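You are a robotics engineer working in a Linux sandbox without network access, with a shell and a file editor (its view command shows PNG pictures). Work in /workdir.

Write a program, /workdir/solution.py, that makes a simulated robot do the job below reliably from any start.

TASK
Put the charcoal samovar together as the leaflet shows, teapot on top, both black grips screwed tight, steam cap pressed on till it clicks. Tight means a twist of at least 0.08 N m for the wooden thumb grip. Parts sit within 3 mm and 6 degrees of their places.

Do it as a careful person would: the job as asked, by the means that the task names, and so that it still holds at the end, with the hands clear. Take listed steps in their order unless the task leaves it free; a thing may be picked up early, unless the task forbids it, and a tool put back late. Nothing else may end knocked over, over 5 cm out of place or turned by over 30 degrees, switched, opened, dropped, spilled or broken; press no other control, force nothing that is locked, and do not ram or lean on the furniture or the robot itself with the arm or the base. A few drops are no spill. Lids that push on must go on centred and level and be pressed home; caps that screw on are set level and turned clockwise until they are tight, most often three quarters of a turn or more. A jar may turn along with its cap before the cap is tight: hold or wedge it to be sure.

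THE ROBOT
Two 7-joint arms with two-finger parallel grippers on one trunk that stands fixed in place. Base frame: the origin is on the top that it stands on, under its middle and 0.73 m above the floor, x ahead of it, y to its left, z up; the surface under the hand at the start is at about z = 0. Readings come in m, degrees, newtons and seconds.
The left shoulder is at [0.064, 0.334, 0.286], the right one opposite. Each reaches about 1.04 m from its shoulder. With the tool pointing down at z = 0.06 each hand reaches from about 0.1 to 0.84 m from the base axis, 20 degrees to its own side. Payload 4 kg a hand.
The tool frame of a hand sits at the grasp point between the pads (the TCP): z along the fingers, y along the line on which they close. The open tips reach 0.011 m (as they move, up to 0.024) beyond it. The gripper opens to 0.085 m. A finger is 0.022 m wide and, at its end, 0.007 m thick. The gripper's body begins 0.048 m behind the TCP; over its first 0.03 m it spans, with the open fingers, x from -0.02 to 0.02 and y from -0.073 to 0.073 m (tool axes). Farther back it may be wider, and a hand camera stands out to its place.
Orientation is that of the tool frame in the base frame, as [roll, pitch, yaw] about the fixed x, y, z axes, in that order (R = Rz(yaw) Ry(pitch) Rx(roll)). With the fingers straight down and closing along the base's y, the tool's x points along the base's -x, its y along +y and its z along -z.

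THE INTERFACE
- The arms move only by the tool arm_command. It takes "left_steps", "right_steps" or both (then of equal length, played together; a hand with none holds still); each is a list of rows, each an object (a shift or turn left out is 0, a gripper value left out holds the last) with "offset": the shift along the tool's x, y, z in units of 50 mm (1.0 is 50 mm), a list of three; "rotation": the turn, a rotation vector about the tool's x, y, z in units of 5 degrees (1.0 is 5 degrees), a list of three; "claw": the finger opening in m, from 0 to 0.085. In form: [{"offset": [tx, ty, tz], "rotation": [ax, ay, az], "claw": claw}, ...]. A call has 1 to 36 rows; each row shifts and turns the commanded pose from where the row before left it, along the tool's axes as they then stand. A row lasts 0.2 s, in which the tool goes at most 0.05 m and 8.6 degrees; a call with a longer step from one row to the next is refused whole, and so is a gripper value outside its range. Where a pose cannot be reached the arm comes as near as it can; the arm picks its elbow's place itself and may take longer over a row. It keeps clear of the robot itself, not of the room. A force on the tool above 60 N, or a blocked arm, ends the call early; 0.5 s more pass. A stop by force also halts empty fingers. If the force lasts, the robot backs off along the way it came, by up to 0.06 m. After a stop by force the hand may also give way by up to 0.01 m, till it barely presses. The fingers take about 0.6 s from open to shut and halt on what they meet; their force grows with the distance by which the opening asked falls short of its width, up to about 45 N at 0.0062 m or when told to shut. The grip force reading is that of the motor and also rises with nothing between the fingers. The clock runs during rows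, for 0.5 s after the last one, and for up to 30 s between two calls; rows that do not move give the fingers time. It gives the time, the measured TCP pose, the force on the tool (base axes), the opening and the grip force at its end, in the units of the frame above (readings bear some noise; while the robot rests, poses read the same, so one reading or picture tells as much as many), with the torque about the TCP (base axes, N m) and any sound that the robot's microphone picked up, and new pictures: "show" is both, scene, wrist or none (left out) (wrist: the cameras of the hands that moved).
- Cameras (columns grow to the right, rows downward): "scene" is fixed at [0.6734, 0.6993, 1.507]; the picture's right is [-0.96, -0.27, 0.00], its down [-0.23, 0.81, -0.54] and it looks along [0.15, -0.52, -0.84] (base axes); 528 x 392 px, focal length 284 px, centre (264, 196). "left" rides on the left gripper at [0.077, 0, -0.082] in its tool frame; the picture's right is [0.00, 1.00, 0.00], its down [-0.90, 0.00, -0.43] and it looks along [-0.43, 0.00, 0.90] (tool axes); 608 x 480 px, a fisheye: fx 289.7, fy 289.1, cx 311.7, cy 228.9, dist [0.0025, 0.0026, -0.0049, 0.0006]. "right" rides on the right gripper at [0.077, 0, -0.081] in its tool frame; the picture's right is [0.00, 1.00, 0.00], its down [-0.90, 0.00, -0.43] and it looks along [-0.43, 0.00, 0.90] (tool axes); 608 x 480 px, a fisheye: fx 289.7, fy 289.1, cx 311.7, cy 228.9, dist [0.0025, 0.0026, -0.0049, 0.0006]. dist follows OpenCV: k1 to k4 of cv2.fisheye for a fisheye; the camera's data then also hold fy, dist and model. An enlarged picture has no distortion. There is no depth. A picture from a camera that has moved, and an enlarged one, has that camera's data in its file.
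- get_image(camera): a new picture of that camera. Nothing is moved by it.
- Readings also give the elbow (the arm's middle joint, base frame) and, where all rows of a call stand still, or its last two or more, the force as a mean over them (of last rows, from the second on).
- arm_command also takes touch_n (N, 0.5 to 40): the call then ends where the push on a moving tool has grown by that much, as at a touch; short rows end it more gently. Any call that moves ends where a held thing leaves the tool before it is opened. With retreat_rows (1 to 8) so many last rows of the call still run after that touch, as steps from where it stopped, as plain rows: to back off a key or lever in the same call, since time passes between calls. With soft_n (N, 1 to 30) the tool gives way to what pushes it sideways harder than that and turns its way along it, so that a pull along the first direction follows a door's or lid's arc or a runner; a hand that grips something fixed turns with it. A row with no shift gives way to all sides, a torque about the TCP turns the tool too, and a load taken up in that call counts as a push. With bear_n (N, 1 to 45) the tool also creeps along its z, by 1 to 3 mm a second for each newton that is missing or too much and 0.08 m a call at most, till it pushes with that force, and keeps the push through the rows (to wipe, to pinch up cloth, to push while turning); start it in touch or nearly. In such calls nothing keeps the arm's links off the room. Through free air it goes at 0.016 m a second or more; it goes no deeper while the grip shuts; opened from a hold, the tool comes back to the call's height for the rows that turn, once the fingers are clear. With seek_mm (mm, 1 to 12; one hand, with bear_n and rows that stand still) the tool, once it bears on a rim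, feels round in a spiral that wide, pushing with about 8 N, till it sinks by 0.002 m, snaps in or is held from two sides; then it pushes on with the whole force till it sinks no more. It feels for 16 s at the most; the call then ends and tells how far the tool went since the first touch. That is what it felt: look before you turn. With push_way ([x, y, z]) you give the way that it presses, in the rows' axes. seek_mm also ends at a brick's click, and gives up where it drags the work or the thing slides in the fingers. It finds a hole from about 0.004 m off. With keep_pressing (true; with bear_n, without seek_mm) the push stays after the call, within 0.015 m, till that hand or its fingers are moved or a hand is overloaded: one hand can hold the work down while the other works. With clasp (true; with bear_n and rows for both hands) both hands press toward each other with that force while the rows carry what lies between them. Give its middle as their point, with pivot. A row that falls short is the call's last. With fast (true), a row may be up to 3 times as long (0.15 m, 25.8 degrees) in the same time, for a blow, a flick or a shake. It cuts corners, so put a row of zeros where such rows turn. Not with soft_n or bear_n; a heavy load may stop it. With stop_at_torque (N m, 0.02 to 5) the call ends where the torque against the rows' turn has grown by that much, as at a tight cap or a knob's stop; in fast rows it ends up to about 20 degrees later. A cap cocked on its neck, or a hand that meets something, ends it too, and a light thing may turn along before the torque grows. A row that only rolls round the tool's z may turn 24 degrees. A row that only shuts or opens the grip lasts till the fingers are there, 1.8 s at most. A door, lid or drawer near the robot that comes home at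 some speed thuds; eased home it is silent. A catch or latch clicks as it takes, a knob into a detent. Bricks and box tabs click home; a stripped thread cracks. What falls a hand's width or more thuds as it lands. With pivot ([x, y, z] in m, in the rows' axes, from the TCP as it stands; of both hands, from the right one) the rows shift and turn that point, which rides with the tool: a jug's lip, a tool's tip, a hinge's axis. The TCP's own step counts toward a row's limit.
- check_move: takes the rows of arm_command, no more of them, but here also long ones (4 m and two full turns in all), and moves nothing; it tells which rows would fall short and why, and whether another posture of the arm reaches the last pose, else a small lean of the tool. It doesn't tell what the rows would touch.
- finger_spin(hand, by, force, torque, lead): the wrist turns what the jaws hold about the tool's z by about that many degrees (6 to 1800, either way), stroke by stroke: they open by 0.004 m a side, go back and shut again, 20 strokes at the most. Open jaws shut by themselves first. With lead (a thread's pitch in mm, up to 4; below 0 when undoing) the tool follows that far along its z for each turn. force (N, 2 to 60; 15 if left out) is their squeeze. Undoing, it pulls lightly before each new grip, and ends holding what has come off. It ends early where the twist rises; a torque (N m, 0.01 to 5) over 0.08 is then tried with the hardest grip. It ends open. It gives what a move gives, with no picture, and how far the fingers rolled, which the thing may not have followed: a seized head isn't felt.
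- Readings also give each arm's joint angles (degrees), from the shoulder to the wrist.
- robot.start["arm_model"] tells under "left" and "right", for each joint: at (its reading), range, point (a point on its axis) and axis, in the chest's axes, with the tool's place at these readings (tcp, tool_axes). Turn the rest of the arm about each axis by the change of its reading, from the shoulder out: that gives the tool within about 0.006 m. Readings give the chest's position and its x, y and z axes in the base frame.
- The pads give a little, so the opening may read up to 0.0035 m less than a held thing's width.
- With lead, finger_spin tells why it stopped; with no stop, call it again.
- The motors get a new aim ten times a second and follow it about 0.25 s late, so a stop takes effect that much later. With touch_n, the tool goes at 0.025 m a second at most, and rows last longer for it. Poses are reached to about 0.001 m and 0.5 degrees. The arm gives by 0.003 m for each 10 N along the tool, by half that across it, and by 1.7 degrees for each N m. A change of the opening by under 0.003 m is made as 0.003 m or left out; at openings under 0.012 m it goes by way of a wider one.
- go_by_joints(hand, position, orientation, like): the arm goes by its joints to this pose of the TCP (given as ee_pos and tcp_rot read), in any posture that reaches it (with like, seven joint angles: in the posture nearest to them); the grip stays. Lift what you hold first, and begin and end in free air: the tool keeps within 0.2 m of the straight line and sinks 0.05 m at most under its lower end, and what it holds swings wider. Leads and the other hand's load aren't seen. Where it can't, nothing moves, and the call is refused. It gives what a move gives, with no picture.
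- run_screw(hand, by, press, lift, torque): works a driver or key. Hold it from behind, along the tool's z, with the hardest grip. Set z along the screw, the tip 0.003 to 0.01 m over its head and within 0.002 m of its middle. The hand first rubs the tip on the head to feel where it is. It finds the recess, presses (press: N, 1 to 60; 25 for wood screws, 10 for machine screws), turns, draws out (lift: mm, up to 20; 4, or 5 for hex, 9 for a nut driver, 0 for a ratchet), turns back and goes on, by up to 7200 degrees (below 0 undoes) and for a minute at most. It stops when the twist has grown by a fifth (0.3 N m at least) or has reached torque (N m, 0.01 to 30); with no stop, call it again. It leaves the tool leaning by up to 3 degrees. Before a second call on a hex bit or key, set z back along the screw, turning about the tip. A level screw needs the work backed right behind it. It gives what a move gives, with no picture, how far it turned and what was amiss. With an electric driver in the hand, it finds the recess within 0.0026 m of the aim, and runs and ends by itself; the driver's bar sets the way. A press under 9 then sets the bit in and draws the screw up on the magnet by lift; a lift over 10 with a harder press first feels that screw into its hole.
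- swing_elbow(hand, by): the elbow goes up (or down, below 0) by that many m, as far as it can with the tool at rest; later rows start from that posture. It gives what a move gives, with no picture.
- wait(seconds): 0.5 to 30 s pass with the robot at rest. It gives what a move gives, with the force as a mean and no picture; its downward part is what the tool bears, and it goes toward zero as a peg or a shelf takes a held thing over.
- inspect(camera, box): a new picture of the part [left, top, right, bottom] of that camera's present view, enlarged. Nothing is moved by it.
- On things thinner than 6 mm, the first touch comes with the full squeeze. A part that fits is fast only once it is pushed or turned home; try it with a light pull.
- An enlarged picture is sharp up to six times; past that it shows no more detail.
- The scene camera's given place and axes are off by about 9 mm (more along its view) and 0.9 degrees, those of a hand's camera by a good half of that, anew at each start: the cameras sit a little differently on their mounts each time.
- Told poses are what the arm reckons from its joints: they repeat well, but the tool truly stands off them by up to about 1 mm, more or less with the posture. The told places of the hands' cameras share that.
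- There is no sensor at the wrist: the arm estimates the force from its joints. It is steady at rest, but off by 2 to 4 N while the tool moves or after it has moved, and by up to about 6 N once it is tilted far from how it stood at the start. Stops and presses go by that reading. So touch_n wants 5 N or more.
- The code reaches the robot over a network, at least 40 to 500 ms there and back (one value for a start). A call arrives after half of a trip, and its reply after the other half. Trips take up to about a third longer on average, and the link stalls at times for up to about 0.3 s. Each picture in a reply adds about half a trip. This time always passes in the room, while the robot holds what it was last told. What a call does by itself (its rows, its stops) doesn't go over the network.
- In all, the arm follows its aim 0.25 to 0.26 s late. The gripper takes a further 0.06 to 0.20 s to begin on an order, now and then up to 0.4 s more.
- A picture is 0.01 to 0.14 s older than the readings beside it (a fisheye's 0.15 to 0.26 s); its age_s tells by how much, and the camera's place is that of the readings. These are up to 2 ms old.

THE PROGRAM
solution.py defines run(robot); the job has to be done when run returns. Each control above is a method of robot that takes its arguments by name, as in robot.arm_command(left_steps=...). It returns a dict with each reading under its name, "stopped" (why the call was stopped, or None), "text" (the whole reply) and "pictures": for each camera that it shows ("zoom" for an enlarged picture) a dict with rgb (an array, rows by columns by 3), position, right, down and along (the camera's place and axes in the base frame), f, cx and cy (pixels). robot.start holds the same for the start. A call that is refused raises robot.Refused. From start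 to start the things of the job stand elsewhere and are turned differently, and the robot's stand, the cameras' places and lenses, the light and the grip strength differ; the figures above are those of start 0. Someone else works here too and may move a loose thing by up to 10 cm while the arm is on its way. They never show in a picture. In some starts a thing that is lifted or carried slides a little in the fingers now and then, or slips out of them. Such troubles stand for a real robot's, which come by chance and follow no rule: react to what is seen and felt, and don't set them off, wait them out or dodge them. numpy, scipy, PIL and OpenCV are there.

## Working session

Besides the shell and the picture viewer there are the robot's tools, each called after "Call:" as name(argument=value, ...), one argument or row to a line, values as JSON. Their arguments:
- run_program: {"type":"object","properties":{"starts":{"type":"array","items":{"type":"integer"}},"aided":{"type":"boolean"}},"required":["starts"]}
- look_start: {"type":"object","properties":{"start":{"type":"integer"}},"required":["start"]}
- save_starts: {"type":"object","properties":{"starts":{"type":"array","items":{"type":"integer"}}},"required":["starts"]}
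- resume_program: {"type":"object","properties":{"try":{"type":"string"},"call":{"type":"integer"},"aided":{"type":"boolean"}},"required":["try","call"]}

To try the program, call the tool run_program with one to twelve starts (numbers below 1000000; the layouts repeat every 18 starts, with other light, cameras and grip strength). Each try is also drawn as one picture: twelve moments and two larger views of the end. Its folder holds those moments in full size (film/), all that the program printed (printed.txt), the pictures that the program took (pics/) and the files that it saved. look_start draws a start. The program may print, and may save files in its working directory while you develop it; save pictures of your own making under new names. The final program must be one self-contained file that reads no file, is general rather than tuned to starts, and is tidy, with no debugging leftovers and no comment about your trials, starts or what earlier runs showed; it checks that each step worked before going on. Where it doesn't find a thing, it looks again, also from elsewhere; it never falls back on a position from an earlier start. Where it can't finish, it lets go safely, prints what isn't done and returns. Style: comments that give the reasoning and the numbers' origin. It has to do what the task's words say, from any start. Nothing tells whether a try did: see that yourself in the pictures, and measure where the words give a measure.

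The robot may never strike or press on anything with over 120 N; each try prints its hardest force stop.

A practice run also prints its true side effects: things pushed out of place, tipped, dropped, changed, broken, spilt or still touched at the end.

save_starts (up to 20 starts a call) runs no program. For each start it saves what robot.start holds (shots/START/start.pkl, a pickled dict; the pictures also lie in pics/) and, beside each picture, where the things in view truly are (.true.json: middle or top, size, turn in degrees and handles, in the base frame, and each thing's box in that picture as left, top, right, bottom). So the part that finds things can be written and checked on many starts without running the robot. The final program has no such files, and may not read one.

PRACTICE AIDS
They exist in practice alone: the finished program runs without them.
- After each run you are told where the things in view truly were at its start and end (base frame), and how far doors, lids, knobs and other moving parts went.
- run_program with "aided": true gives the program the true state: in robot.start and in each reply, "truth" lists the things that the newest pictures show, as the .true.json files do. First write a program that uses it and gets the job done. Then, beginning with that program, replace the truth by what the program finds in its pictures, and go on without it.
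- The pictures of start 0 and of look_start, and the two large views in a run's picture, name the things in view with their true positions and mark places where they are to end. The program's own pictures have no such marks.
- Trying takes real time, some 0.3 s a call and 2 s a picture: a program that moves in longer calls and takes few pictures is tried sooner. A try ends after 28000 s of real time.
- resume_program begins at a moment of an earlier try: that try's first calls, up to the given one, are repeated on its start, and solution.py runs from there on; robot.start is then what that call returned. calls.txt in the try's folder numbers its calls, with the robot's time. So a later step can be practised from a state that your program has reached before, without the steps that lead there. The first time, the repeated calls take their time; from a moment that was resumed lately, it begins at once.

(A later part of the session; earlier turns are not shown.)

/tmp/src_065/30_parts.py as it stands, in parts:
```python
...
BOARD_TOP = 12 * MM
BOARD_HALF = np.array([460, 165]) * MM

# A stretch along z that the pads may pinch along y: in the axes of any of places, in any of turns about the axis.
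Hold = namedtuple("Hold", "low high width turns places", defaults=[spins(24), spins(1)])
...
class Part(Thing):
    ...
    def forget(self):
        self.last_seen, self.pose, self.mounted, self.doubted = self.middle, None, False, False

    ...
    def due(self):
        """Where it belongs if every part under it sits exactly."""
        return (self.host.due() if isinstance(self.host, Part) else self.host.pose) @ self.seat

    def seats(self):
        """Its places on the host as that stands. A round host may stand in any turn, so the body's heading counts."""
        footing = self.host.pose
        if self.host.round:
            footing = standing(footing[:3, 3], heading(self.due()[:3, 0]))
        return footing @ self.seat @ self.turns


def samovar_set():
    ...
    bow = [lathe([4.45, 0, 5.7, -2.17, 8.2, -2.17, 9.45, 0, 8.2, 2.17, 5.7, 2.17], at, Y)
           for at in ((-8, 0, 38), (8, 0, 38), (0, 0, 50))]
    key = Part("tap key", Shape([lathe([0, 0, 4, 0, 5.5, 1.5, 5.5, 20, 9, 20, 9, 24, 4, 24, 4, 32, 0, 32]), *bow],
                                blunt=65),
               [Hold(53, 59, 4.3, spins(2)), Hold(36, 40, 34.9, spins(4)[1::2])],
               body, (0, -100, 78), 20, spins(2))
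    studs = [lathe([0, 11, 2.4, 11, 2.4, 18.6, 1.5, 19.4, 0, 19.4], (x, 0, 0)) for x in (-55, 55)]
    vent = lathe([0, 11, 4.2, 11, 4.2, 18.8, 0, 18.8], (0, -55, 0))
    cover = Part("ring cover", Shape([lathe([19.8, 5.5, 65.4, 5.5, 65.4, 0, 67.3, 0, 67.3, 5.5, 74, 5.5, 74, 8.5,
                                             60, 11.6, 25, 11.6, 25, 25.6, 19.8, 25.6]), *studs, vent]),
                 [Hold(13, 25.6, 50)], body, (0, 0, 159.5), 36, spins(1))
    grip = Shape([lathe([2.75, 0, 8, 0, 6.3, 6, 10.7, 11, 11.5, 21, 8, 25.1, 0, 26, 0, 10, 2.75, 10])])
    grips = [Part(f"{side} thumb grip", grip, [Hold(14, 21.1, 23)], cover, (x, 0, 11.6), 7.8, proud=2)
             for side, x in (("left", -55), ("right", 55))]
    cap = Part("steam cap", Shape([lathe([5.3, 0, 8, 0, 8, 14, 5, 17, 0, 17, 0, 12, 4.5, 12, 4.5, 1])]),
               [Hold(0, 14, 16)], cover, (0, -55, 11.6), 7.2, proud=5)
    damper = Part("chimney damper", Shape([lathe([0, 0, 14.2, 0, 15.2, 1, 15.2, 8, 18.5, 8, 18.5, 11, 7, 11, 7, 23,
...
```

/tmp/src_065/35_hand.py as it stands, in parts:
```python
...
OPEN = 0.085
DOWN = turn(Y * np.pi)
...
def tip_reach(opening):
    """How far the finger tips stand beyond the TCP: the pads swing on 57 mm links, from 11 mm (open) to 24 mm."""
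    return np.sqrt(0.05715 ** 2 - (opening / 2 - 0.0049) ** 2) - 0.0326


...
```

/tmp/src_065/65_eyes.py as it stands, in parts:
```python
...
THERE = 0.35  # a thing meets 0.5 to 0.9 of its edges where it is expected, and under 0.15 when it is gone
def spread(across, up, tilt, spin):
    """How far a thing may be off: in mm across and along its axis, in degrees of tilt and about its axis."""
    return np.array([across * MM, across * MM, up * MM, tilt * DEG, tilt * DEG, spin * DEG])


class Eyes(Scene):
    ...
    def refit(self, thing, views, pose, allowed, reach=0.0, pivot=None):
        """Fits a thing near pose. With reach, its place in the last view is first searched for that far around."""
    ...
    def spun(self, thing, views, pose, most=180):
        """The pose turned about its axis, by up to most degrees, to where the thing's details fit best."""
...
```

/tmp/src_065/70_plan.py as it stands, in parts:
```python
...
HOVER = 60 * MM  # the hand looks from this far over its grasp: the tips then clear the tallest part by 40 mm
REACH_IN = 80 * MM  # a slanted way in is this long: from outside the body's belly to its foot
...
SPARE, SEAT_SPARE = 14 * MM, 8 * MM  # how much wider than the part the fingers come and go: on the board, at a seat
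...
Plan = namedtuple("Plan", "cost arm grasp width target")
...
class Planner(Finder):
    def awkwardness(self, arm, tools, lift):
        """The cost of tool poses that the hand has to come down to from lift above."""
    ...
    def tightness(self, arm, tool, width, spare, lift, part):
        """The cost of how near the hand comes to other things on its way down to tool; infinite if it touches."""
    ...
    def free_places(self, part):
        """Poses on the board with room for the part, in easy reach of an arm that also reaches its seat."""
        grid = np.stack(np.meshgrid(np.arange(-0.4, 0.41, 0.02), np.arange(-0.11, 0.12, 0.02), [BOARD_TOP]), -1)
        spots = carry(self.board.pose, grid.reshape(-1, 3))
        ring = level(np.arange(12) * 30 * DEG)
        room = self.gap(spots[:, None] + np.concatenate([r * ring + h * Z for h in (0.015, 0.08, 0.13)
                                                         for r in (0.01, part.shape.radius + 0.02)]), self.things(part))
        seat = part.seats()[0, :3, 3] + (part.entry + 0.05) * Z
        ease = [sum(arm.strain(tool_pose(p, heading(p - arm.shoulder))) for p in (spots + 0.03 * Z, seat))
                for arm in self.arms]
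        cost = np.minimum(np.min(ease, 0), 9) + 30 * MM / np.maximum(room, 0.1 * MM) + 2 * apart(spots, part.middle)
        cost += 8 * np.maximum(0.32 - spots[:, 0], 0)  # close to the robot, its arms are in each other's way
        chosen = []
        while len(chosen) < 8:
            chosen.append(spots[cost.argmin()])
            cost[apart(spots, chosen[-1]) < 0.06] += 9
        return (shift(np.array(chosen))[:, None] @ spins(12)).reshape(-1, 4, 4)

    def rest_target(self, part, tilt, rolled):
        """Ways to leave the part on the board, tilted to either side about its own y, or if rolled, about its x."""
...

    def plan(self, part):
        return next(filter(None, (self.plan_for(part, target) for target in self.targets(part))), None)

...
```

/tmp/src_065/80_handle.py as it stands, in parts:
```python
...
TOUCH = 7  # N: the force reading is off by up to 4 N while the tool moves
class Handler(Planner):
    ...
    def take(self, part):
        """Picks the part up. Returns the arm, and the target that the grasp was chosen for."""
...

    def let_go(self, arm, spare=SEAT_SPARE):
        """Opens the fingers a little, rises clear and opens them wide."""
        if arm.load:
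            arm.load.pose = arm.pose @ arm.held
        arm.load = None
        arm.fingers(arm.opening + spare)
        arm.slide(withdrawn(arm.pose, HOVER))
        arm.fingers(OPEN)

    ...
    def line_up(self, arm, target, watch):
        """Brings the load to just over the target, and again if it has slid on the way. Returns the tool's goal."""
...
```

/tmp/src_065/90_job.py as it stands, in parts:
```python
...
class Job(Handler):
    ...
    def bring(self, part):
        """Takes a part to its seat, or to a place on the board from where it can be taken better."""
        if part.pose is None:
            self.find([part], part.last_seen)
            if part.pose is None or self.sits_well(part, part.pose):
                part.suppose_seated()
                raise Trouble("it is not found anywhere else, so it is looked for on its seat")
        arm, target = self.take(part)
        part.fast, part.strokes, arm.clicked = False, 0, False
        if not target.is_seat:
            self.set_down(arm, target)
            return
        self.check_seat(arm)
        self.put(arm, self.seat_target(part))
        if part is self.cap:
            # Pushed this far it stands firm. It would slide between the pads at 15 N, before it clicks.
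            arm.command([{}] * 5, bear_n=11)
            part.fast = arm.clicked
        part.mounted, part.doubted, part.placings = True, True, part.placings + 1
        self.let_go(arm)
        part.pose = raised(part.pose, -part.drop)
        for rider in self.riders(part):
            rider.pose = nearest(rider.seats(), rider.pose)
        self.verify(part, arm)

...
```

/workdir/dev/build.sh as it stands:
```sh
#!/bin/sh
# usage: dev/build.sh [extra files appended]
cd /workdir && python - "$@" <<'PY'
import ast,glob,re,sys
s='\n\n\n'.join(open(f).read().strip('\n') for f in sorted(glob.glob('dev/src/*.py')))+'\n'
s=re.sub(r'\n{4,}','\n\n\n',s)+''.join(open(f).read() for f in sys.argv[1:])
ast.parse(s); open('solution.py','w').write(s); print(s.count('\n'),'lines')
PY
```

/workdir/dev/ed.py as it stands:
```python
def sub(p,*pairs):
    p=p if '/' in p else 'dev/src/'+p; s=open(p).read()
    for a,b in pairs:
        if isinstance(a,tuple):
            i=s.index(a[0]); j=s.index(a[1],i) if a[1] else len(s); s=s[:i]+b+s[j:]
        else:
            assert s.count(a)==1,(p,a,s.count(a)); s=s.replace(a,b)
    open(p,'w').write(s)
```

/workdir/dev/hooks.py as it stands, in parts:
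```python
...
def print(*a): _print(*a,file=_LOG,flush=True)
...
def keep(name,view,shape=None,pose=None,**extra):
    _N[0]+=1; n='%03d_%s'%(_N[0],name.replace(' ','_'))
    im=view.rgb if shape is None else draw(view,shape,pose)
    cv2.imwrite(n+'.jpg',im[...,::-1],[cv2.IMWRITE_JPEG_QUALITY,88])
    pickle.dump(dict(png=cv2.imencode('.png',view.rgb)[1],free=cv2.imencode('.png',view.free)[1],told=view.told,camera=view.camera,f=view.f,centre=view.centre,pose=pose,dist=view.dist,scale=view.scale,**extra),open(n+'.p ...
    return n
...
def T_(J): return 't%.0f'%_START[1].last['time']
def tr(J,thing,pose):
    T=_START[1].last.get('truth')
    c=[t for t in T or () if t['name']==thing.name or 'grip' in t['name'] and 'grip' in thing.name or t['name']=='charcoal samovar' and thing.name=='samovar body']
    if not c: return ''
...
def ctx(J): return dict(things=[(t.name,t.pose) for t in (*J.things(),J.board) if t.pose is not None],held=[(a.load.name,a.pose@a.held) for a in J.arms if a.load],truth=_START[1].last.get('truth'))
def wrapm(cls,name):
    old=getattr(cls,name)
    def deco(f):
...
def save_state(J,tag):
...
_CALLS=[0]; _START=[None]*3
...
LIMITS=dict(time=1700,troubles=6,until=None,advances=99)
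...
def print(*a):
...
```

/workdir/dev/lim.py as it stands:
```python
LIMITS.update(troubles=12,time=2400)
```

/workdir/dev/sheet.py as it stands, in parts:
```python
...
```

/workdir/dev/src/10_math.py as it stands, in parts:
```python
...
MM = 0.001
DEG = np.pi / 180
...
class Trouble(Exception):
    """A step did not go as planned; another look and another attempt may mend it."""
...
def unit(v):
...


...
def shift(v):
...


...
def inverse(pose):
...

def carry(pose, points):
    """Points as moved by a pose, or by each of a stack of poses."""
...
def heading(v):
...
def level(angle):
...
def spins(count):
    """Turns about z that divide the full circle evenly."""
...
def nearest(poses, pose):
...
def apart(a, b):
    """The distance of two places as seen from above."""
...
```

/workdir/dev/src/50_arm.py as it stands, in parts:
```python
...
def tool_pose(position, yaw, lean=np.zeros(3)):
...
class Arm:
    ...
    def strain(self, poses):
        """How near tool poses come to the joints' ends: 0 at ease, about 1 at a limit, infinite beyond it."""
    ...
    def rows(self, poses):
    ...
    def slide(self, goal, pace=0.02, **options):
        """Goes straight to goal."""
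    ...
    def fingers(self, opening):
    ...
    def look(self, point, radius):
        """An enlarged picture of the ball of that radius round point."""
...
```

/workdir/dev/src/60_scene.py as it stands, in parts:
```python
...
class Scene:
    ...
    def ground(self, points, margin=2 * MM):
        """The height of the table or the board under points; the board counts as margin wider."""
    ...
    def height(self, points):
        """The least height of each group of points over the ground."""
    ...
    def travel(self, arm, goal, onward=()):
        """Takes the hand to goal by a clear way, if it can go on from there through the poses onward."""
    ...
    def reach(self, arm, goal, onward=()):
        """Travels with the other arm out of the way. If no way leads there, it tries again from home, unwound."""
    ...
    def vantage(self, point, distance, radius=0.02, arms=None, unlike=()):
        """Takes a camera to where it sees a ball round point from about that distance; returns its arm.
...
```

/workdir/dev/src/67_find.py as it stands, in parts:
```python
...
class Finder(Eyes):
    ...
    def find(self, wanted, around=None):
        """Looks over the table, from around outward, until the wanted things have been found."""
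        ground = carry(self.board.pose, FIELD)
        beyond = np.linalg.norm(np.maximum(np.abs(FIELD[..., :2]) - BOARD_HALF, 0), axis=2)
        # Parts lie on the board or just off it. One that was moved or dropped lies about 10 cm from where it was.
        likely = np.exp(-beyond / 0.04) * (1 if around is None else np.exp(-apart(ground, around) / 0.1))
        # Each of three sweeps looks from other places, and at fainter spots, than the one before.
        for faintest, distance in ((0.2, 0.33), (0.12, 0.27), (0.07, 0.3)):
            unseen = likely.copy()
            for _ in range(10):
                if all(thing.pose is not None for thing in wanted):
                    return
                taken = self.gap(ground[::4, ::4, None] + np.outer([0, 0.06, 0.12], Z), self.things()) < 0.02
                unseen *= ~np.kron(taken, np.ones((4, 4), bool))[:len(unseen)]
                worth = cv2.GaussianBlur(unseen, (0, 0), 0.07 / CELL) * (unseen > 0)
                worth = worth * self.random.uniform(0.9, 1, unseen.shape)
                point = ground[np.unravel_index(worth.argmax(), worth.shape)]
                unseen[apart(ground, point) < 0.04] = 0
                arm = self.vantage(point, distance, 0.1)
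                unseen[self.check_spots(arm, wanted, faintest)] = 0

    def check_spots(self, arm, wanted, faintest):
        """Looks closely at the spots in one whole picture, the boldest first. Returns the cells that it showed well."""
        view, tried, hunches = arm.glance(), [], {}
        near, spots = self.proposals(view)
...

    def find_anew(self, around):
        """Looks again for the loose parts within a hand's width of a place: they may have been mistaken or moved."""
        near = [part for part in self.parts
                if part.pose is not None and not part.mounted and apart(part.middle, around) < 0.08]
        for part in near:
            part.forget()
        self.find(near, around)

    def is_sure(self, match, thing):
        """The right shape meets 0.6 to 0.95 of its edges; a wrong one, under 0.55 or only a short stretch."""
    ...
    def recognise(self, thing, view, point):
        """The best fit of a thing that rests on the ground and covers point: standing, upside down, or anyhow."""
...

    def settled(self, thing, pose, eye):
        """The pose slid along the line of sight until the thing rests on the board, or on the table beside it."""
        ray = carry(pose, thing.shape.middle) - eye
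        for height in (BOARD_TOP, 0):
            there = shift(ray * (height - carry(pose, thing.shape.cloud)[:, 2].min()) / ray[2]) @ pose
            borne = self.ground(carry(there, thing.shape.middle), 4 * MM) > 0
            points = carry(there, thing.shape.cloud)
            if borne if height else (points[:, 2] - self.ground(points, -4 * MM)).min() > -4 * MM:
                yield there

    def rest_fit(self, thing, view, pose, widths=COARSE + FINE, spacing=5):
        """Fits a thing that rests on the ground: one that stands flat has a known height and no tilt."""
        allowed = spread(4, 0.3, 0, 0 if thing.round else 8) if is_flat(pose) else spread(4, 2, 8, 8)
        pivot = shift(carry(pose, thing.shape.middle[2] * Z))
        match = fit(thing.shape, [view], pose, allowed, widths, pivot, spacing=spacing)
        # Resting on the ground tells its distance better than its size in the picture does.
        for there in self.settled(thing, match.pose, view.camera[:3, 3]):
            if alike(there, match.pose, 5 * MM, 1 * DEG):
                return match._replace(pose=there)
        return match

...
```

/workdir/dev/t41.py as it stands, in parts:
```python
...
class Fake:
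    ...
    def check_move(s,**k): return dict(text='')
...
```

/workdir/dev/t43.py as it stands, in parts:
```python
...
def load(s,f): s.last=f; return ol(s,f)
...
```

```bash
cd /workdir && export OMP_NUM_THREADS=1 && cat dev/resume.sh && python - <<'EOF'
exec(open('dev/ed.py').read())
sub('30_parts.py',("65.4, 5.5, 65.4, 0,","63.2, 5.5, 63.2, 0,"))
sub('70_plan.py',
("""    def plan(self, part):
""",'''    def plan_by_hole(self, cover):
        """A plan, with no target, to lift the ring cover that lies on its collar: by its hole and its rim."""
        # The edges of one pad meet the hole's wall 16.5 mm from the axis, and the other pad the rim at 74 mm.
        # The tips go in by two thirds of the cover's height.
        width = 57.5 * MM
        pinch = shift((0, 74 * MM - width / 2, 17 * MM - tip_reach(width))) @ spins(2)
        plans = [Plan(self.awkwardness(arm, cover.pose @ grasp, HOVER)
                      + self.tightness(arm, cover.pose @ grasp, width, SPARE, HOVER, cover), arm, grasp, width, None)
                 for arm in self.arms for grasp in (spins(24)[:, None] @ pinch).reshape(-1, 4, 4)]
        return min((plan for plan in plans if np.isfinite(plan.cost)), key=lambda plan: plan.cost, default=None)

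    def plan(self, part):
        if part is self.cover and part.pose[2, 2] < 0:
            return self.plan_by_hole(part)
'''))
sub('80_handle.py',
("""    def let_go(self, arm""",'''    def hand_over(self, giver):
        """Passes the ring cover, held from its underside, to the other hand, which takes its collar. Returns that."""
        cover, taker = giver.load, next(arm for arm in self.arms if arm is not giver)
        # The hands lie level and face each other midway between the shoulders, well above the leaflet.
        way, width = unit((taker.shoulder - giver.shoulder) * Y), cover.holds[0].width * MM
        offered, waiting = (tool_pose((0.45, 0, 0.42) - 0.08 * z, 0, 90 * DEG * np.cross(z, Z)) for z in (way, -way))
        collar = spins(72) @ shift((14 * MM + tip_reach(width)) * Z) @ DOWN
        tool, back = nearest(offered @ giver.held @ collar, waiting), shift(-REACH_IN * Z)
        if not (self.reach(giver, offered) and self.travel(taker, tool @ back, [tool])):
            raise Trouble("the hands cannot meet")
        pose = giver.pose @ giver.held
        view = taker.look(carry(pose, cover.shape.middle), cover.shape.radius + 20 * MM)
        match = self.refit(cover, [view], pose, spread(3, 3, 3, 0), 10 * MM)
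        if match.share < THERE:
            raise Trouble("the other hand does not see it")
        tool = nearest(match.pose @ collar, waiting)
        taker.fingers(width + SPARE)
        try:
            taker.slide(tool @ back)
            if taker.slide(tool, 5 * MM, touch_n=TOUCH + 3):
                raise Trouble("the other hand met something")
            taker.fingers(0)
            if abs(taker.opening - width) > 4 * MM:
                raise Trouble("the other hand did not close on it")
            giver.load, taker.load, taker.held = None, cover, inverse(taker.pose) @ match.pose
        finally:  # the hand that is left without it backs out along its fingers
            empty = taker if giver.load else giver
            empty.fingers(max(empty.opening, width) + SPARE)
            empty.slide(empty.pose @ back)
            empty.fingers(OPEN)
        return taker

    def let_go(self, arm'''))
sub('90_job.py',
("""        arm, target = self.take(part)
""","""        arm, target = self.take(part)
        if target is None:
            arm, target = self.hand_over(arm), self.rest_target(part, 0, rolled=False)
"""))
EOF
cat > dev/e43.py <<'EOF'

LIMITS.update(until='left thumb grip',troubles=2,time=1400,advances=4)
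@wrapm(Handler,'hand_over')
def _(old,self,giver):
    print(T_(self),'call',_CALLS[0],'HAND OVER',giver.side)
    oc=Arm.command
    def cmd(arm,rows,**k):
        try: return oc(arm,rows,**k)
        finally:
            r=arm.reply; print('   ',_CALLS[0],arm.side,len(rows),np.round(arm.pose[:3,3]*1e3),'op',r['left_opening'],r['right_opening'],'F',r['left_ft_force'],r['right_ft_force'],r[arm.side+'_joint angles'])
    Arm.command=cmd
    try: return old(self,giver)
    finally: Arm.command=oc
@wrapm(Arm,'can_follow')
def _(old,self,poses):
    t=self.robot.check_move(**{self.side + "_steps": self.rows(poses)})["text"]
    if 'fall short' in t: print('  CHECK',t[:400])
    return 'fall short' not in t
EOF
dev/resume.sh dev/state969.pkl dev/truthscene.py dev/hooks.py dev/lim.py dev/e43.py; sed -n 150,156p runs/066_start969/calls.txt
```

```text
#!/bin/sh
# usage: dev/resume.sh STATE.pkl extra files
S=$1; shift
python -c "import base64,sys;print('import pickle,base64\nSTATE=pickle.loads(base64.b64decode(%r))'%base64.b64encode(open('$S','rb').read()))" > /tmp/state.py
/workdir/dev/build.sh /tmp/state.py "$@"
2463 lines
150 279.7 s arm_command
151 279.9 s inspect
152 281.6 s check_move
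153 283.3 s arm_command
154 283.5 s inspect
155 284.4 s check_move
156 287.5 s arm_command
```

Call:
resume_program(
  try="066_start969",
  call=156,
  aided=true,
)

```text
start 969: the program ran to its end; ended at 291 s after 4 calls; force stops 0; side effects: none; picture: runs/067_start969/film.png
truly, at the start (base frame, m): charcoal samovar middle [0.408, -0.029, 0.112], turned -149.0 degrees; tap key middle [0.743, -0.257, 0.042], turned -156.0 degrees; ring cover middle [0.576, -0.177, 0.025], turned 41.0 degrees; chimney damper middle [0.76, -0.325, 0.025], turned 101.0 degrees; teapot crown middle [0.501, 0.146, 0.035], turned 77.0 degrees; brewing teapot middle [0.259, 0.18, 0.045], turned 6.0 degrees; leaf infuser middle [0.161, 0.306, 0.031], turned 39.0 degrees; teapot cover middle [0.349, 0.322, 0.02], turned -137.0 degrees; wooden thumb grip middle [0.681, -0.059, 0.025], turned -121.0 degrees; wooden thumb grip middle [0.761, -0.143, 0.025], turned 34.0 degrees; steam cap middle [0.614, -0.323, 0.021], turned 54.0 degrees; samovar board middle [0.443, -0.024, 0.018], turned 135.0 degrees; samovar leaflet middle [0.403, -0.451, 0.133], turned 141.0 degrees
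truly, at the end (base frame, m): charcoal samovar middle [0.408, -0.029, 0.112], turned -149.0 degrees; tap key middle [0.373, 0.03, 0.12], turned -149.0 degrees; ring cover middle [0.591, -0.177, 0.025], turned -100.0 degrees; chimney damper middle [0.76, -0.325, 0.025], turned 101.0 degrees; teapot crown middle [0.501, 0.146, 0.035], turned 77.0 degrees; brewing teapot middle [0.259, 0.18, 0.045], turned 6.0 degrees; leaf infuser middle [0.161, 0.306, 0.031], turned 39.0 degrees; teapot cover middle [0.349, 0.322, 0.02], turned -137.0 degrees; wooden thumb grip middle [0.681, -0.059, 0.025], turned -121.0 degrees; wooden thumb grip middle [0.761, -0.143, 0.025], turned 34.0 degrees; steam cap middle [0.614, -0.323, 0.021], turned 54.0 degrees; samovar board middle [0.443, -0.024, 0.018], turned 135.0 degrees; samovar leaflet middle [0.403, -0.451, 0.133], turned 141.0 degrees
['', 'END t290 cpu 3']
```

```bash
cd /workdir && cat runs/067_start969/log.txt; cat dev/src/45_search.py
```

```text
t288 call 154 ADVANCE ring cover
  t290 002_spot FOUND ring cover 0.74 2108 TRUE [ 0. -0. -0.] tilt 180/180 dyaw -80
  MISFIT ring cover aside 207.5 up -133.9 ang 180.0 due 207.5
", line 2239, in assemble
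    self.persist(part.name, functools.partial(self.build_up_to, part))
    ~~~~~~~~~~~~^^^^^^^^^^^^^^^^^^^^^^^^^^^^^^^^^^^^^^^^^^^^^^^^^^^^^^
  File "solution.py", line 2311, in <lambda>
    setattr(cls,name,lambda *a,**k:f(old,*a,**k))
                                   ~^^^^^^^^^^^^
  File "solution.py", line 2408, in _
    if not('STATE' in globals() and name in names[:-1] and self.parts[names.index(name)+1].mounted): old(self,name,step)
                                                                                                     ~~~^^^^^^^^^^^^^^^^
  File "solution.py", line 2217, in persist
    if step():
       ~~~~^^
  File "solution.py", line 2191, in build_up_to
    self.advance(part)
    ~~~~~~~~~~~~^^^^^^
  File "solution.py", line 2311, in <lambda>
    setattr(cls,name,lambda *a,**k:f(old,*a,**k))
                                   ~^^^^^^^^^^^^
  File "solution.py", line 2437, in _
    old(self,part)
    ~~~^^^^^^^^^^^
  File "solution.py", line 2311, in <lambda>
    setattr(cls,name,lambda *a,**k:f(old,*a,**k))
                                   ~^^^^^^^^^^^^
  File "solution.py", line 2381, in _
    save_state(self,part.name); print(T_(self),'call',_CALLS[0],'ADVANCE',part.name); old(self,part)
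                                                                                      ~~~^^^^^^^^^^^
  File "solution.py", line 2181, in advance
    self.bring(part)
    ~~~~~~~~~~^^^^^^
  File "solution.py", line 2046, in bring
    arm, target = self.take(part)
                  ~~~~~~~~~^^^^^^
  File "solution.py", line 1824, in take
    plan = self.approach(part)
  File "solution.py", line 1771, in approach
    plan, planned = self.plan(part), part.pose
                    ~~~~~~~~~^^^^^^
  File "solution.py", line 2311, in <lambda>
    setattr(cls,name,lambda *a,**k:f(old,*a,**k))
                                   ~^^^^^^^^^^^^
  File "solution.py", line 2360, in _
    print('%s cpu %.0f PLAN %s %s cost %.2f w %.0f lean %.0f tip %s %s'%(T_(self),time.process_time()-_T0,part.name,p.arm.side,p.cost,p.width*1e3,lean_of(T)/DEG,np.round(carry(p.grasp,[0,0,tip_reach(p.width)])*1e3),'seat' if p.target.is_seat else 'REST'))
                                                                                                                                                                                                                                 ^^^^^^^^^^^^^^^^
AttributeError: 'NoneType' object has no attribute 'is_seat'

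END t290 cpu 3


def covered(view, clouds, margin):
    """The part of a picture that convex clouds of points (camera's axes) cover, widened by margin (px)."""
    mask = np.zeros_like(view.free)
    for points in clouds:
        points = points[points[:, 2] > 0.015]
        if len(points) > 2:
            cv2.fillConvexPoly(mask, cv2.convexHull(view.pixels(points).round().astype(np.int32)), 1)
    return cv2.dilate(mask, np.ones((2 * margin + 1,) * 2, np.uint8)) > 0


def hide_hand(view, opening):
    """Marks the part of a picture that the camera's own hand covers."""
    to_camera = inverse(view.camera) @ view.told @ inverse(MOUNT)
    view.free[covered(view, [carry(to_camera, bar_points(bar, 15)) for bar in hand_bars(opening)],
                      int(0.004 * view.f) + 1)] = 0


def edge_maps(view, cell):
    """For each of twelve directions, how clearly a sharp edge with that normal passes each cell of the picture."""
    sx, sy = view.slopes
    xx, xy, yy = (cv2.GaussianBlur((a * b).sum(2), (0, 0), 1.0) for a, b in ((sx, sx), (sx, sy), (sy, sy)))
    size = np.sqrt((sx * sx + sy * sy).sum(2))
    sharp = np.maximum(size - cv2.GaussianBlur(size, (0, 0), 3.0), 0)
    sure = sharp ** 2 / (sharp ** 2 + (2 * view.grain) ** 2) * view.free
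    spin = np.hypot(xx - yy, 2 * xy) + 1e-6
    maps = []
    for k in range(12):
        agreement = ((xx - yy) * np.cos(k * np.pi / 6) + 2 * xy * np.sin(k * np.pi / 6)) / spin
        wide = cv2.dilate(sure * np.maximum(agreement, 0) ** 4, np.ones((cell, cell), np.uint8))
        maps.append(cv2.GaussianBlur(wide, (0, 0), 0.6 * cell)[::cell, ::cell])
    maps = np.array(maps, np.float32)
    # Texture answers in all directions; taking off the mean keeps it from passing for an outline.
    return maps - 0.5 * maps.mean(0)


def search(shape, view, poses, reach, blur, keep):
    """Slides each pose up to reach across the picture, in steps of about blur (both m); returns the best ones."""
    to_camera = inverse(view.camera)
    scale = view.f / (to_camera @ poses[0])[2, 3]
    cell = max(2, round(blur * scale))
    n = max(1, round(reach * scale / cell))
    if cell not in view.maps:
        view.maps[cell] = edge_maps(view, cell)
    maps = np.pad(view.maps[cell], ((0, 0), (n, n + 1), (n, n + 1)))
    windows = np.lib.stride_tricks.sliding_window_view(maps, (2 * n + 1, 2 * n + 1), (1, 2))
    found = []
    for pose in poses:
        seen = to_camera @ pose
        _, pixel, across, length, outer = view.outline(shape, seen, 2.5 * cell)
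        if len(pixel) < 6:
            continue
        column, row = (pixel / cell).round().astype(int).T
        bins = (np.arctan2(across[:, 1], across[:, 0]) / np.pi * 12).round().astype(int) % 12
        weight = np.float32(length * (1 + outer))
        score = np.tensordot(weight, windows[bins, row, column], 1) / weight.sum() ** 0.75
        r, c = np.unravel_index(score.argmax(), score.shape)
        slide = np.array([c - n, r - n, 0]) * cell * seen[2, 3] / view.f
        # Sliding changes the side from which the thing is seen, so it is turned along with the line of sight.
        spin = swing(seen[:3, 3], seen[:3, 3] + slide)[:3, :3]
        found.append((score.max(), view.camera @ frame(spin @ seen[:3, :3], seen[:3, 3] + slide)))
    return [pose for _, pose in sorted(found, key=lambda f: -f[0])[:keep]]


def directions(count):
    """Unit vectors spread evenly over the sphere, from straight up to straight down."""
    z, t = np.linspace(1, -1, count), np.arange(count) * np.pi * (3 - np.sqrt(5))
    return np.column_stack([np.sqrt(1 - z * z) * np.cos(t), np.sqrt(1 - z * z) * np.sin(t), z])
```

```bash
cd /workdir && python - <<'EOF'
exec(open('dev/ed.py').read())
sub('dev/hooks.py',("'seat' if p.target.is_seat","'HOLE' if not p.target else 'seat' if p.target.is_seat"))
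import pickle
s=pickle.load(open('dev/state969.pkl','rb')); s['calls']=156; pickle.dump(s,open('dev/state969.pkl','wb'))
EOF
dev/resume.sh dev/state969.pkl dev/truthscene.py dev/hooks.py dev/lim.py dev/e43.py
```

```text
2463 lines
```

Call:
resume_program(
  try="066_start969",
  call=156,
  aided=true,
)

```text
start 969: the program ran to its end; ended at 411 s after 67 calls; force stops 0; side effects: none; picture: runs/068_start969/film.png
truly, at the start (base frame, m): charcoal samovar middle [0.408, -0.029, 0.112], turned -149.0 degrees; tap key middle [0.743, -0.257, 0.042], turned -156.0 degrees; ring cover middle [0.576, -0.177, 0.025], turned 41.0 degrees; chimney damper middle [0.76, -0.325, 0.025], turned 101.0 degrees; teapot crown middle [0.501, 0.146, 0.035], turned 77.0 degrees; brewing teapot middle [0.259, 0.18, 0.045], turned 6.0 degrees; leaf infuser middle [0.161, 0.306, 0.031], turned 39.0 degrees; teapot cover middle [0.349, 0.322, 0.02], turned -137.0 degrees; wooden thumb grip middle [0.681, -0.059, 0.025], turned -121.0 degrees; wooden thumb grip middle [0.761, -0.143, 0.025], turned 34.0 degrees; steam cap middle [0.614, -0.323, 0.021], turned 54.0 degrees; samovar board middle [0.443, -0.024, 0.018], turned 135.0 degrees; samovar leaflet middle [0.403, -0.451, 0.133], turned 141.0 degrees
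truly, at the end (base frame, m): charcoal samovar middle [0.408, -0.029, 0.112], turned -149.0 degrees; tap key middle [0.373, 0.03, 0.12], turned -149.0 degrees; ring cover middle [0.424, -0.056, 0.184], turned -149.0 degrees; chimney damper middle [0.76, -0.325, 0.025], turned 101.0 degrees; teapot crown middle [0.501, 0.146, 0.035], turned 77.0 degrees; brewing teapot middle [0.259, 0.18, 0.045], turned 6.0 degrees; leaf infuser middle [0.161, 0.306, 0.031], turned 39.0 degrees; teapot cover middle [0.349, 0.322, 0.02], turned -137.0 degrees; wooden thumb grip middle [0.681, -0.059, 0.025], turned -121.0 degrees; wooden thumb grip middle [0.761, -0.143, 0.025], turned 34.0 degrees; steam cap middle [0.614, -0.323, 0.021], turned 54.0 degrees; samovar leaflet middle [0.403, -0.451, 0.133], turned 141.0 degrees; samovar board middle [0.443, -0.024, 0.018], turned 135.0 degrees
['  MISFIT ring cover aside 0.7 up -0.2 ang 0.2 due 0.7', 'END t410 cpu 14']
```

```bash
cd /workdir && cut -c1-230 runs/068_start969/log.txt
```

```text
t288 call 156 ADVANCE ring cover
  t290 002_spot FOUND ring cover 0.75 2122 TRUE [ 0. -0. -0.] tilt 180/180 dyaw -80
  MISFIT ring cover aside 207.5 up -133.9 ang 180.0 due 207.5
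t290 cpu 2 PLAN ring cover right cost 0.13 w 58 lean 0 tip [ 39. -23.  17.] HOLE
  003_examine_ring_cover anew 0.65 1932 d [-0.   0.2  0. ] [-0. -0.  0.] TRUE [ 0.  0. -0.] tilt 180/180 dyaw -80
  sink False [ 0.3 -0.7  0.5] F [-2.0, -1.6, -0.2] op 71.8
  005_held_ring_cover sh 0.62 len 1702 d [0.4 0.8 0.9] [ 0.  -0.1  0. ] TRUE [-0.  1. -0.] tilt 180/180 dyaw -79
t308 call 169 HAND OVER right
    171 right 19 [450. -82. 420.] op 0.0851 0.0547 F [3.4, -0.2, 1.4] [-0.2, 0.6, -1.6] [-54.5, 64.5, -87.8, 111.1, -37.8, 37.5, 18.2]
    173 left 17 [451.  39. 465.] op 0.0851 0.0547 F [0.3, 3.6, -5.8] [-0.2, 0.7, -1.8] [-8.4, 22.0, -7.3, 110.0, -86.8, 88.9, 41.6]
  006_ring_cover sh 0.62 len 1655 d [0.9 0.2 0.6] [0.3 1.9 0. ] TRUE [-1. -0.  0.] tilt 92/92 dyaw -175
    175 left 1 [451.  39. 465.] op 0.0642 0.0547 F [0.0, 3.6, -5.7] [-0.3, 0.8, -1.7] [-8.4, 22.0, -7.3, 110.0, -86.8, 88.9, 41.6]
    176 left 5 [447.  36. 462.] op 0.0642 0.0547 F [0.2, 2.7, -4.8] [-0.3, 0.8, -1.8] [-8.4, 22.8, -7.9, 112.4, -88.8, 89.3, 45.5]
    177 left 20 [449. -43. 464.] op 0.0642 0.0547 F [-2.3, 3.0, -5.1] [-0.3, 0.8, -1.7] [0.3, 23.6, -11.9, 111.0, -96.4, 79.3, 45.9]
    178 left 1 [449. -42. 464.] op 0.0483 0.0547 F [-1.8, 2.1, -5.5] [0.1, 0.9, 0.9] [0.3, 23.5, -11.8, 110.9, -96.3, 79.2, 45.6]
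    179 right 1 [450. -82. 420.] op 0.0483 0.0692 F [-1.1, 3.4, -4.6] [-0.1, 1.0, 0.4] [-54.4, 64.6, -87.8, 111.2, -37.8, 37.4, 18.3]
    180 right 8 [ 450. -162.  420.] op 0.0483 0.0692 F [-1.0, 3.5, -4.7] [-0.1, 1.5, -0.5] [-63.9, 64.1, -85.5, 107.4, -33.4, 50.9, 15.1]
    181 right 1 [ 450. -162.  420.] op 0.0483 0.0851 F [-1.0, 3.4, -4.8] [-0.2, 1.6, -0.4] [-63.9, 64.1, -85.5, 107.5, -33.4, 50.9, 15.1]
ring cover: the hand cannot bring it to its place as it is held
  sink True [-0.  -0.2  1.2] F [2.8, 1.2, -1.9] op 48.3
  007_examine_ring_cover anew 0.78 1744 d [-0.4 -0.1 -1.2] [  0.1   0.  -75.2] TRUE [-0. -1. -0.] tilt 0/0 dyaw -0
  008_samovar_body sh 0.81 len 2193 d [0.5 0.6 0. ] [0. 0. 0.] TRUE [-0.  -0.9] -0
t363 call 195 ADVANCE ring cover
t363 cpu 9 PLAN ring cover left cost 1.39 w 50 lean 0 tip [ 0.  0. 14.] seat
  elbow left [0.22 0.24 0.67] -> [0.2  0.23 0.67] lean 1
  elbow left [0.21 0.22 0.66] -> [0.18 0.2  0.67] lean 0
  009_examine_ring_cover anew 0.76 1714 d [ 0.  -0.1 -0. ] [-0.  -0.  -0.1] TRUE [-0. -1. -0.] tilt 0/0 dyaw -0
  sink False [0.5 0.3 0.2] F [1.9, 0.5, -1.4] op 63.8
  010_held_ring_cover sh 0.76 len 1434 d [-0.2 -0.1 -0.6] [-0.  -0.1 -0.2] TRUE [ 0. -1.  0.] tilt 0/0 dyaw -0
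  011_held_ring_cover sh 0.68 len 1255 d [ 0.  -0.  -0.1] [ 0.  -0.1  0.1] TRUE [-0.  0. -0.] tilt 0/0 dyaw -0
  013_samovar_body sh 0.64 len 976 d [ 0.  -0.6  0. ] [ 0.   0.  -0.1] TRUE [-0.3 -0.4] -0
  014_samovar_body sh 0.70 len 2679 d [-0.1  0.2  0. ] [ 0.  0. -0.] TRUE [-0.2 -0.5] -0
  016_held_ring_cover sh 0.69 len 1266 d [-0.2  0.1  3.2] [ 0.1  0.3 -1.9] TRUE [-1.  0.  0.] tilt 0/0 dyaw -0
  LOAD MOVED [ 0.1  0.  -3.2] [-0.1  0.3  1.9]  TRUE [-1.  0.  0.] tilt 0/0 dyaw -0
  sink False [ 0.7 -0.6  0.3] F [3.1, 0.8, -2.1] op 50.2
  017_ring_cover sh 0.69 len 2731 d [-0.  -0.2 -0.5] [ 0.3  0.3 -0.1] TRUE [-0.  0.  0.] tilt 0/0 dyaw 0
  MISFIT ring cover aside 0.7 up -0.2 ang 0.2 due 0.7
END t410 cpu 14
```

```bash
cd /workdir && ls runs/068_start969/film; python dev/sheet.py /tmp/s.png 3 0.8 runs/068_start969/{005_*,006_*,007_*}.jpg $(ls runs/068_start969/film/* | sed -n 3,8p)
```

```text
00_284s.png
01_300s.png
02_300s.png
03_318s.png
04_335s.png
05_335s.png
06_353s.png
07_353s.png
08_372s.png
09_392s.png
10_392s.png
11_411s.png
```

View /tmp/s.png

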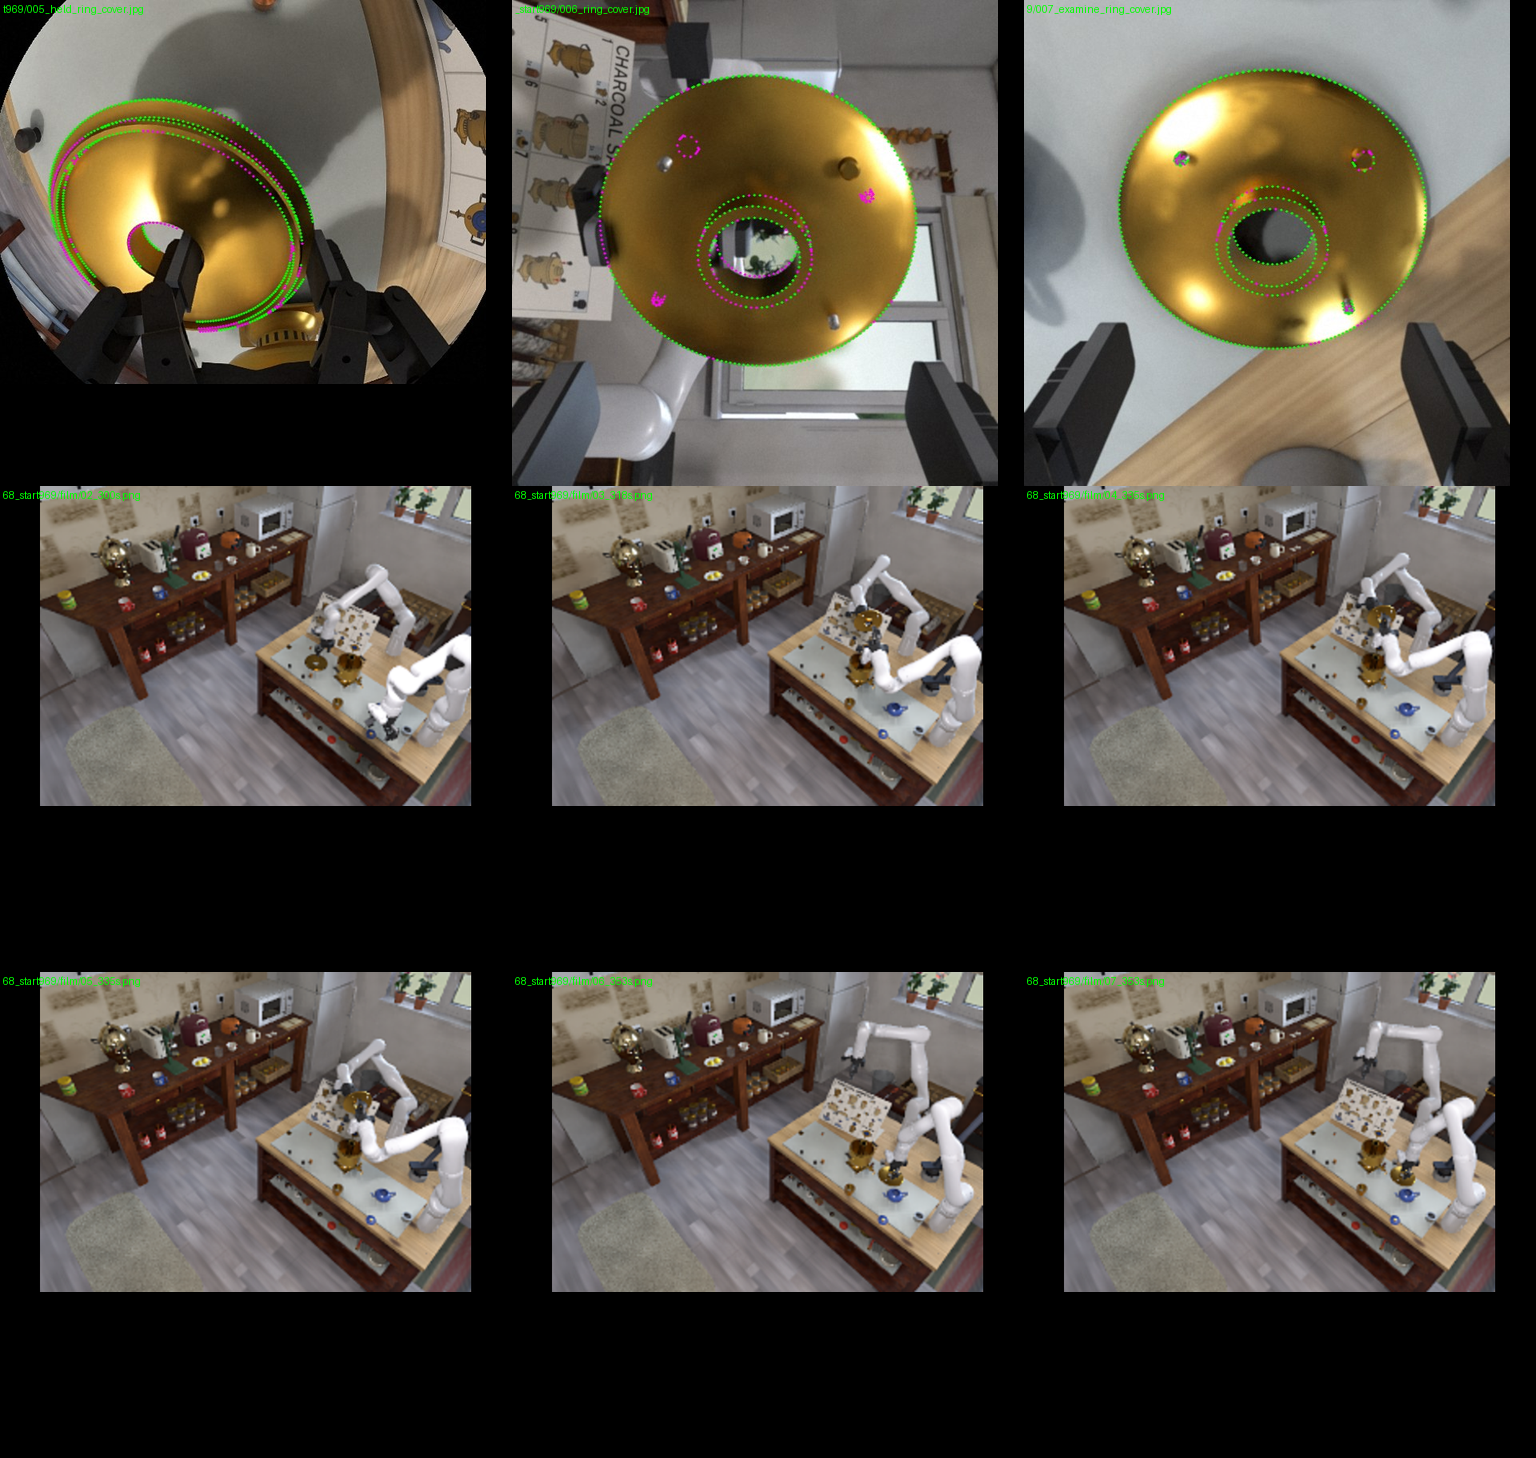

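```bash
cd /workdir && export OMP_NUM_THREADS=1 && python - <<'EOF'
exec(open('dev/ed.py').read())
sub('70_plan.py',
(("        ease = [sum(arm.strain(tool_pose(p, heading","        cost += 8 * np.maximum"),"""        ease = [sum(np.minimum(arm.strain(tool_pose(p, heading(p - arm.shoulder))), 9) for p in (spots + 0.03 * Z, seat))
                for arm in [arm for arm in self.arms if arm.load] or self.arms]
        cost = np.min(ease, 0) + 30 * MM / np.maximum(room, 0.1 * MM) + 2 * apart(spots, part.middle)
"""))
sub('80_handle.py',
("""        tool = nearest(match.pose @ collar, waiting)
""","""        pose = self.spun(cover, [view], match.pose)  # its studs have been hidden until now
        tool = nearest(pose @ collar, waiting)
"""),("inverse(taker.pose) @ match.pose","inverse(taker.pose) @ pose"))
sub('67_find.py',
("""                unseen[self.check_spots(arm, wanted, faintest)] = 0
""","""                unseen[self.check_spots(arm, wanted, faintest)] = 0
            for thing in wanted:
                if self.cover.mounted and not thing.large:
                    self.search_cover(thing)
"""),
("""    def find_anew(""",'''    def search_cover(self, thing):
        """Looks on top of the ring cover, from up to two sides. As brass mirrors, every place there has to be tried."""
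        steps = np.arange(-0.06, 0.07, 0.02)
        places = np.stack(np.meshgrid(steps, steps, [COVER_TOP + 0.01]), -1).reshape(-1, 3)
        places, views = carry(self.cover.pose, places[np.abs(apart(places, 0) - 0.05) < 0.02]), []
        while thing.pose is None and len(views) < 2:
            views.append(self.vantage(self.cover.middle, 0.26, 0.08, unlike=views).look(self.cover.middle, 0.075))
            match = max((self.recognise(thing, views[-1], place) for place in places), key=lambda match: match.worth)
            if self.is_sure(match, thing):
                thing.pose = match.pose

    def find_anew('''),
(("    def settled(","    def rest_fit("),'''    def settled(self, thing, pose, eye):
        """The pose slid along the line of sight until the thing rests on the board, the table or the ring cover."""
        middle, lowest = carry(pose, thing.shape.middle), carry(pose, thing.shape.cloud)[:, 2].min()
        on_cover, on_board, on_table = (shift((middle - eye) * (height - lowest) / (middle - eye)[2]) @ pose
                                        for height in (self.cover.due()[2, 3] + COVER_TOP, BOARD_TOP, 0))
        if self.cover.mounted and middle[2] > self.body.middle[2]:
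            return [on_cover]
        borne = self.ground(carry(on_board, thing.shape.middle), 4 * MM) > 0
        points = carry(on_table, thing.shape.cloud)
        beside = (points[:, 2] - self.ground(points, -4 * MM)).min() > -4 * MM
        return list(itertools.compress((on_board, on_table), (borne, beside)))

'''))
sub('30_parts.py',("BOARD_HALF = np.array([460, 165]) * MM\n","BOARD_HALF = np.array([460, 165]) * MM\nCOVER_TOP = 11.6 * MM  # the ring cover's flat top, over its foot\n"))
EOF
grep -n "rest_fit\|settled(\|examine(" dev/src/*.py
```

```text
dev/src/67_find.py:230:            rough = [self.rest_fit(thing, view, there, widths, 9)
dev/src/67_find.py:231:                     for pose in found for there in self.settled(thing, pose, eye)]
dev/src/67_find.py:235:                match = self.rest_fit(thing, view, pose, FINE)
dev/src/67_find.py:237:                    match = self.rest_fit(thing, view, self.spun(thing, [view], match.pose), FINE)
dev/src/67_find.py:241:    def examine(self, arm, part):
dev/src/67_find.py:245:        same = self.rest_fit(part, view, part.pose)
dev/src/67_find.py:253:    def settled(self, thing, pose, eye):
dev/src/67_find.py:265:    def rest_fit(self, thing, view, pose, widths=COARSE + FINE, spacing=5):
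dev/src/67_find.py:271:        for there in self.settled(thing, match.pose, view.camera[:3, 3]):
dev/src/80_handle.py:20:            self.examine(plan.arm, part)
dev/src/80_handle.py:198:        self.examine(arm, part)
```

```bash
cd /workdir && cat dev/e43.py > dev/e44.py && cat >> dev/e44.py <<'EOF'
@wrapm(Planner,'plan_by_hole')
def _(old,self,cover):
    arms=self.arms; self.arms=arms[:1]
    try: return old(self,cover)
    finally: self.arms=arms
EOF
cat > dev/e45.py <<'EOF'

# lets each small part fall once from near its waiting place over the seat
DROPPED=set()
@wrapm(Handler,'put')
def _(old,self,arm,target,watch=True):
    part=arm.load
    if target.is_seat and part in (self.grips[1],self.cap,self.parts[5],self.parts[6],self.lid) and part not in DROPPED:
        DROPPED.add(part); tool=self.line_up(arm,target,watch); rng=np.random.default_rng(int(1e5*self.body.pose[0,3])+len(DROPPED))
        out=heading(part.seats()[0,:3,3]-self.body.pose[:3,3])
        d=rng.uniform(.018,.03)*level(out+rng.choice([-1,1])*125*DEG) if part.proud else rng.uniform(.035,.05)*level(rng.uniform(0,6.3))
        arm.slide(shift(d+.003*Z)@arm.pose); print(T_(self),'call',_CALLS[0],'== DROP',part.name,d*1e3)
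        part.pose=arm.pose@arm.held; arm.load=None; part.forget(); self.let_go(arm); raise Trouble('dropped')
    old(self,arm,target,watch)
@wrapm(Finder,'search_cover')
def _(old,self,thing):
    if thing.pose is not None: return
    save_state(self,'search'); old(self,thing); v=_START[2]; rec=sorted(v.rec,key=lambda r:-r[0]); m=rec[0][2]
    print('  ',T_(self),keep('oncover',v,thing.shape,m.pose,**ctx(self)),thing.pose is not None,[(round(m.share,2),round(k)) for k,t,m in rec[:6]],tr(self,thing,m.pose))
LIMITS.update(troubles=16,time=3000)
EOF
dev/resume.sh dev/state969.pkl dev/truthscene.py dev/hooks.py dev/lim.py dev/e44.py
```

```text
2486 lines
```

Call:
resume_program(
  try="066_start969",
  call=156,
  aided=true,
)

```text
start 969: the program ran to its end; ended at 405 s after 67 calls; force stops 0; side effects: none; picture: runs/069_start969/film.png
truly, at the start (base frame, m): charcoal samovar middle [0.408, -0.029, 0.112], turned -149.0 degrees; tap key middle [0.743, -0.257, 0.042], turned -156.0 degrees; ring cover middle [0.576, -0.177, 0.025], turned 41.0 degrees; chimney damper middle [0.76, -0.325, 0.025], turned 101.0 degrees; teapot crown middle [0.501, 0.146, 0.035], turned 77.0 degrees; brewing teapot middle [0.259, 0.18, 0.045], turned 6.0 degrees; leaf infuser middle [0.161, 0.306, 0.031], turned 39.0 degrees; teapot cover middle [0.349, 0.322, 0.02], turned -137.0 degrees; wooden thumb grip middle [0.681, -0.059, 0.025], turned -121.0 degrees; wooden thumb grip middle [0.761, -0.143, 0.025], turned 34.0 degrees; steam cap middle [0.614, -0.323, 0.021], turned 54.0 degrees; samovar board middle [0.443, -0.024, 0.018], turned 135.0 degrees; samovar leaflet middle [0.403, -0.451, 0.133], turned 141.0 degrees
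truly, at the end (base frame, m): charcoal samovar middle [0.408, -0.029, 0.112], turned -149.0 degrees; tap key middle [0.373, 0.03, 0.12], turned -149.0 degrees; ring cover middle [0.424, -0.056, 0.184], turned -149.0 degrees; chimney damper middle [0.76, -0.325, 0.025], turned 101.0 degrees; teapot crown middle [0.501, 0.146, 0.035], turned 77.0 degrees; brewing teapot middle [0.259, 0.18, 0.045], turned 6.0 degrees; leaf infuser middle [0.161, 0.306, 0.031], turned 39.0 degrees; teapot cover middle [0.349, 0.322, 0.02], turned -137.0 degrees; wooden thumb grip middle [0.681, -0.059, 0.025], turned -121.0 degrees; wooden thumb grip middle [0.761, -0.143, 0.025], turned 34.0 degrees; steam cap middle [0.614, -0.323, 0.021], turned 54.0 degrees; samovar board middle [0.443, -0.024, 0.018], turned 135.0 degrees
['  MISFIT ring cover aside 0.4 up -0.2 ang 0.4 due 0.4', 'END t405 cpu 15']
```

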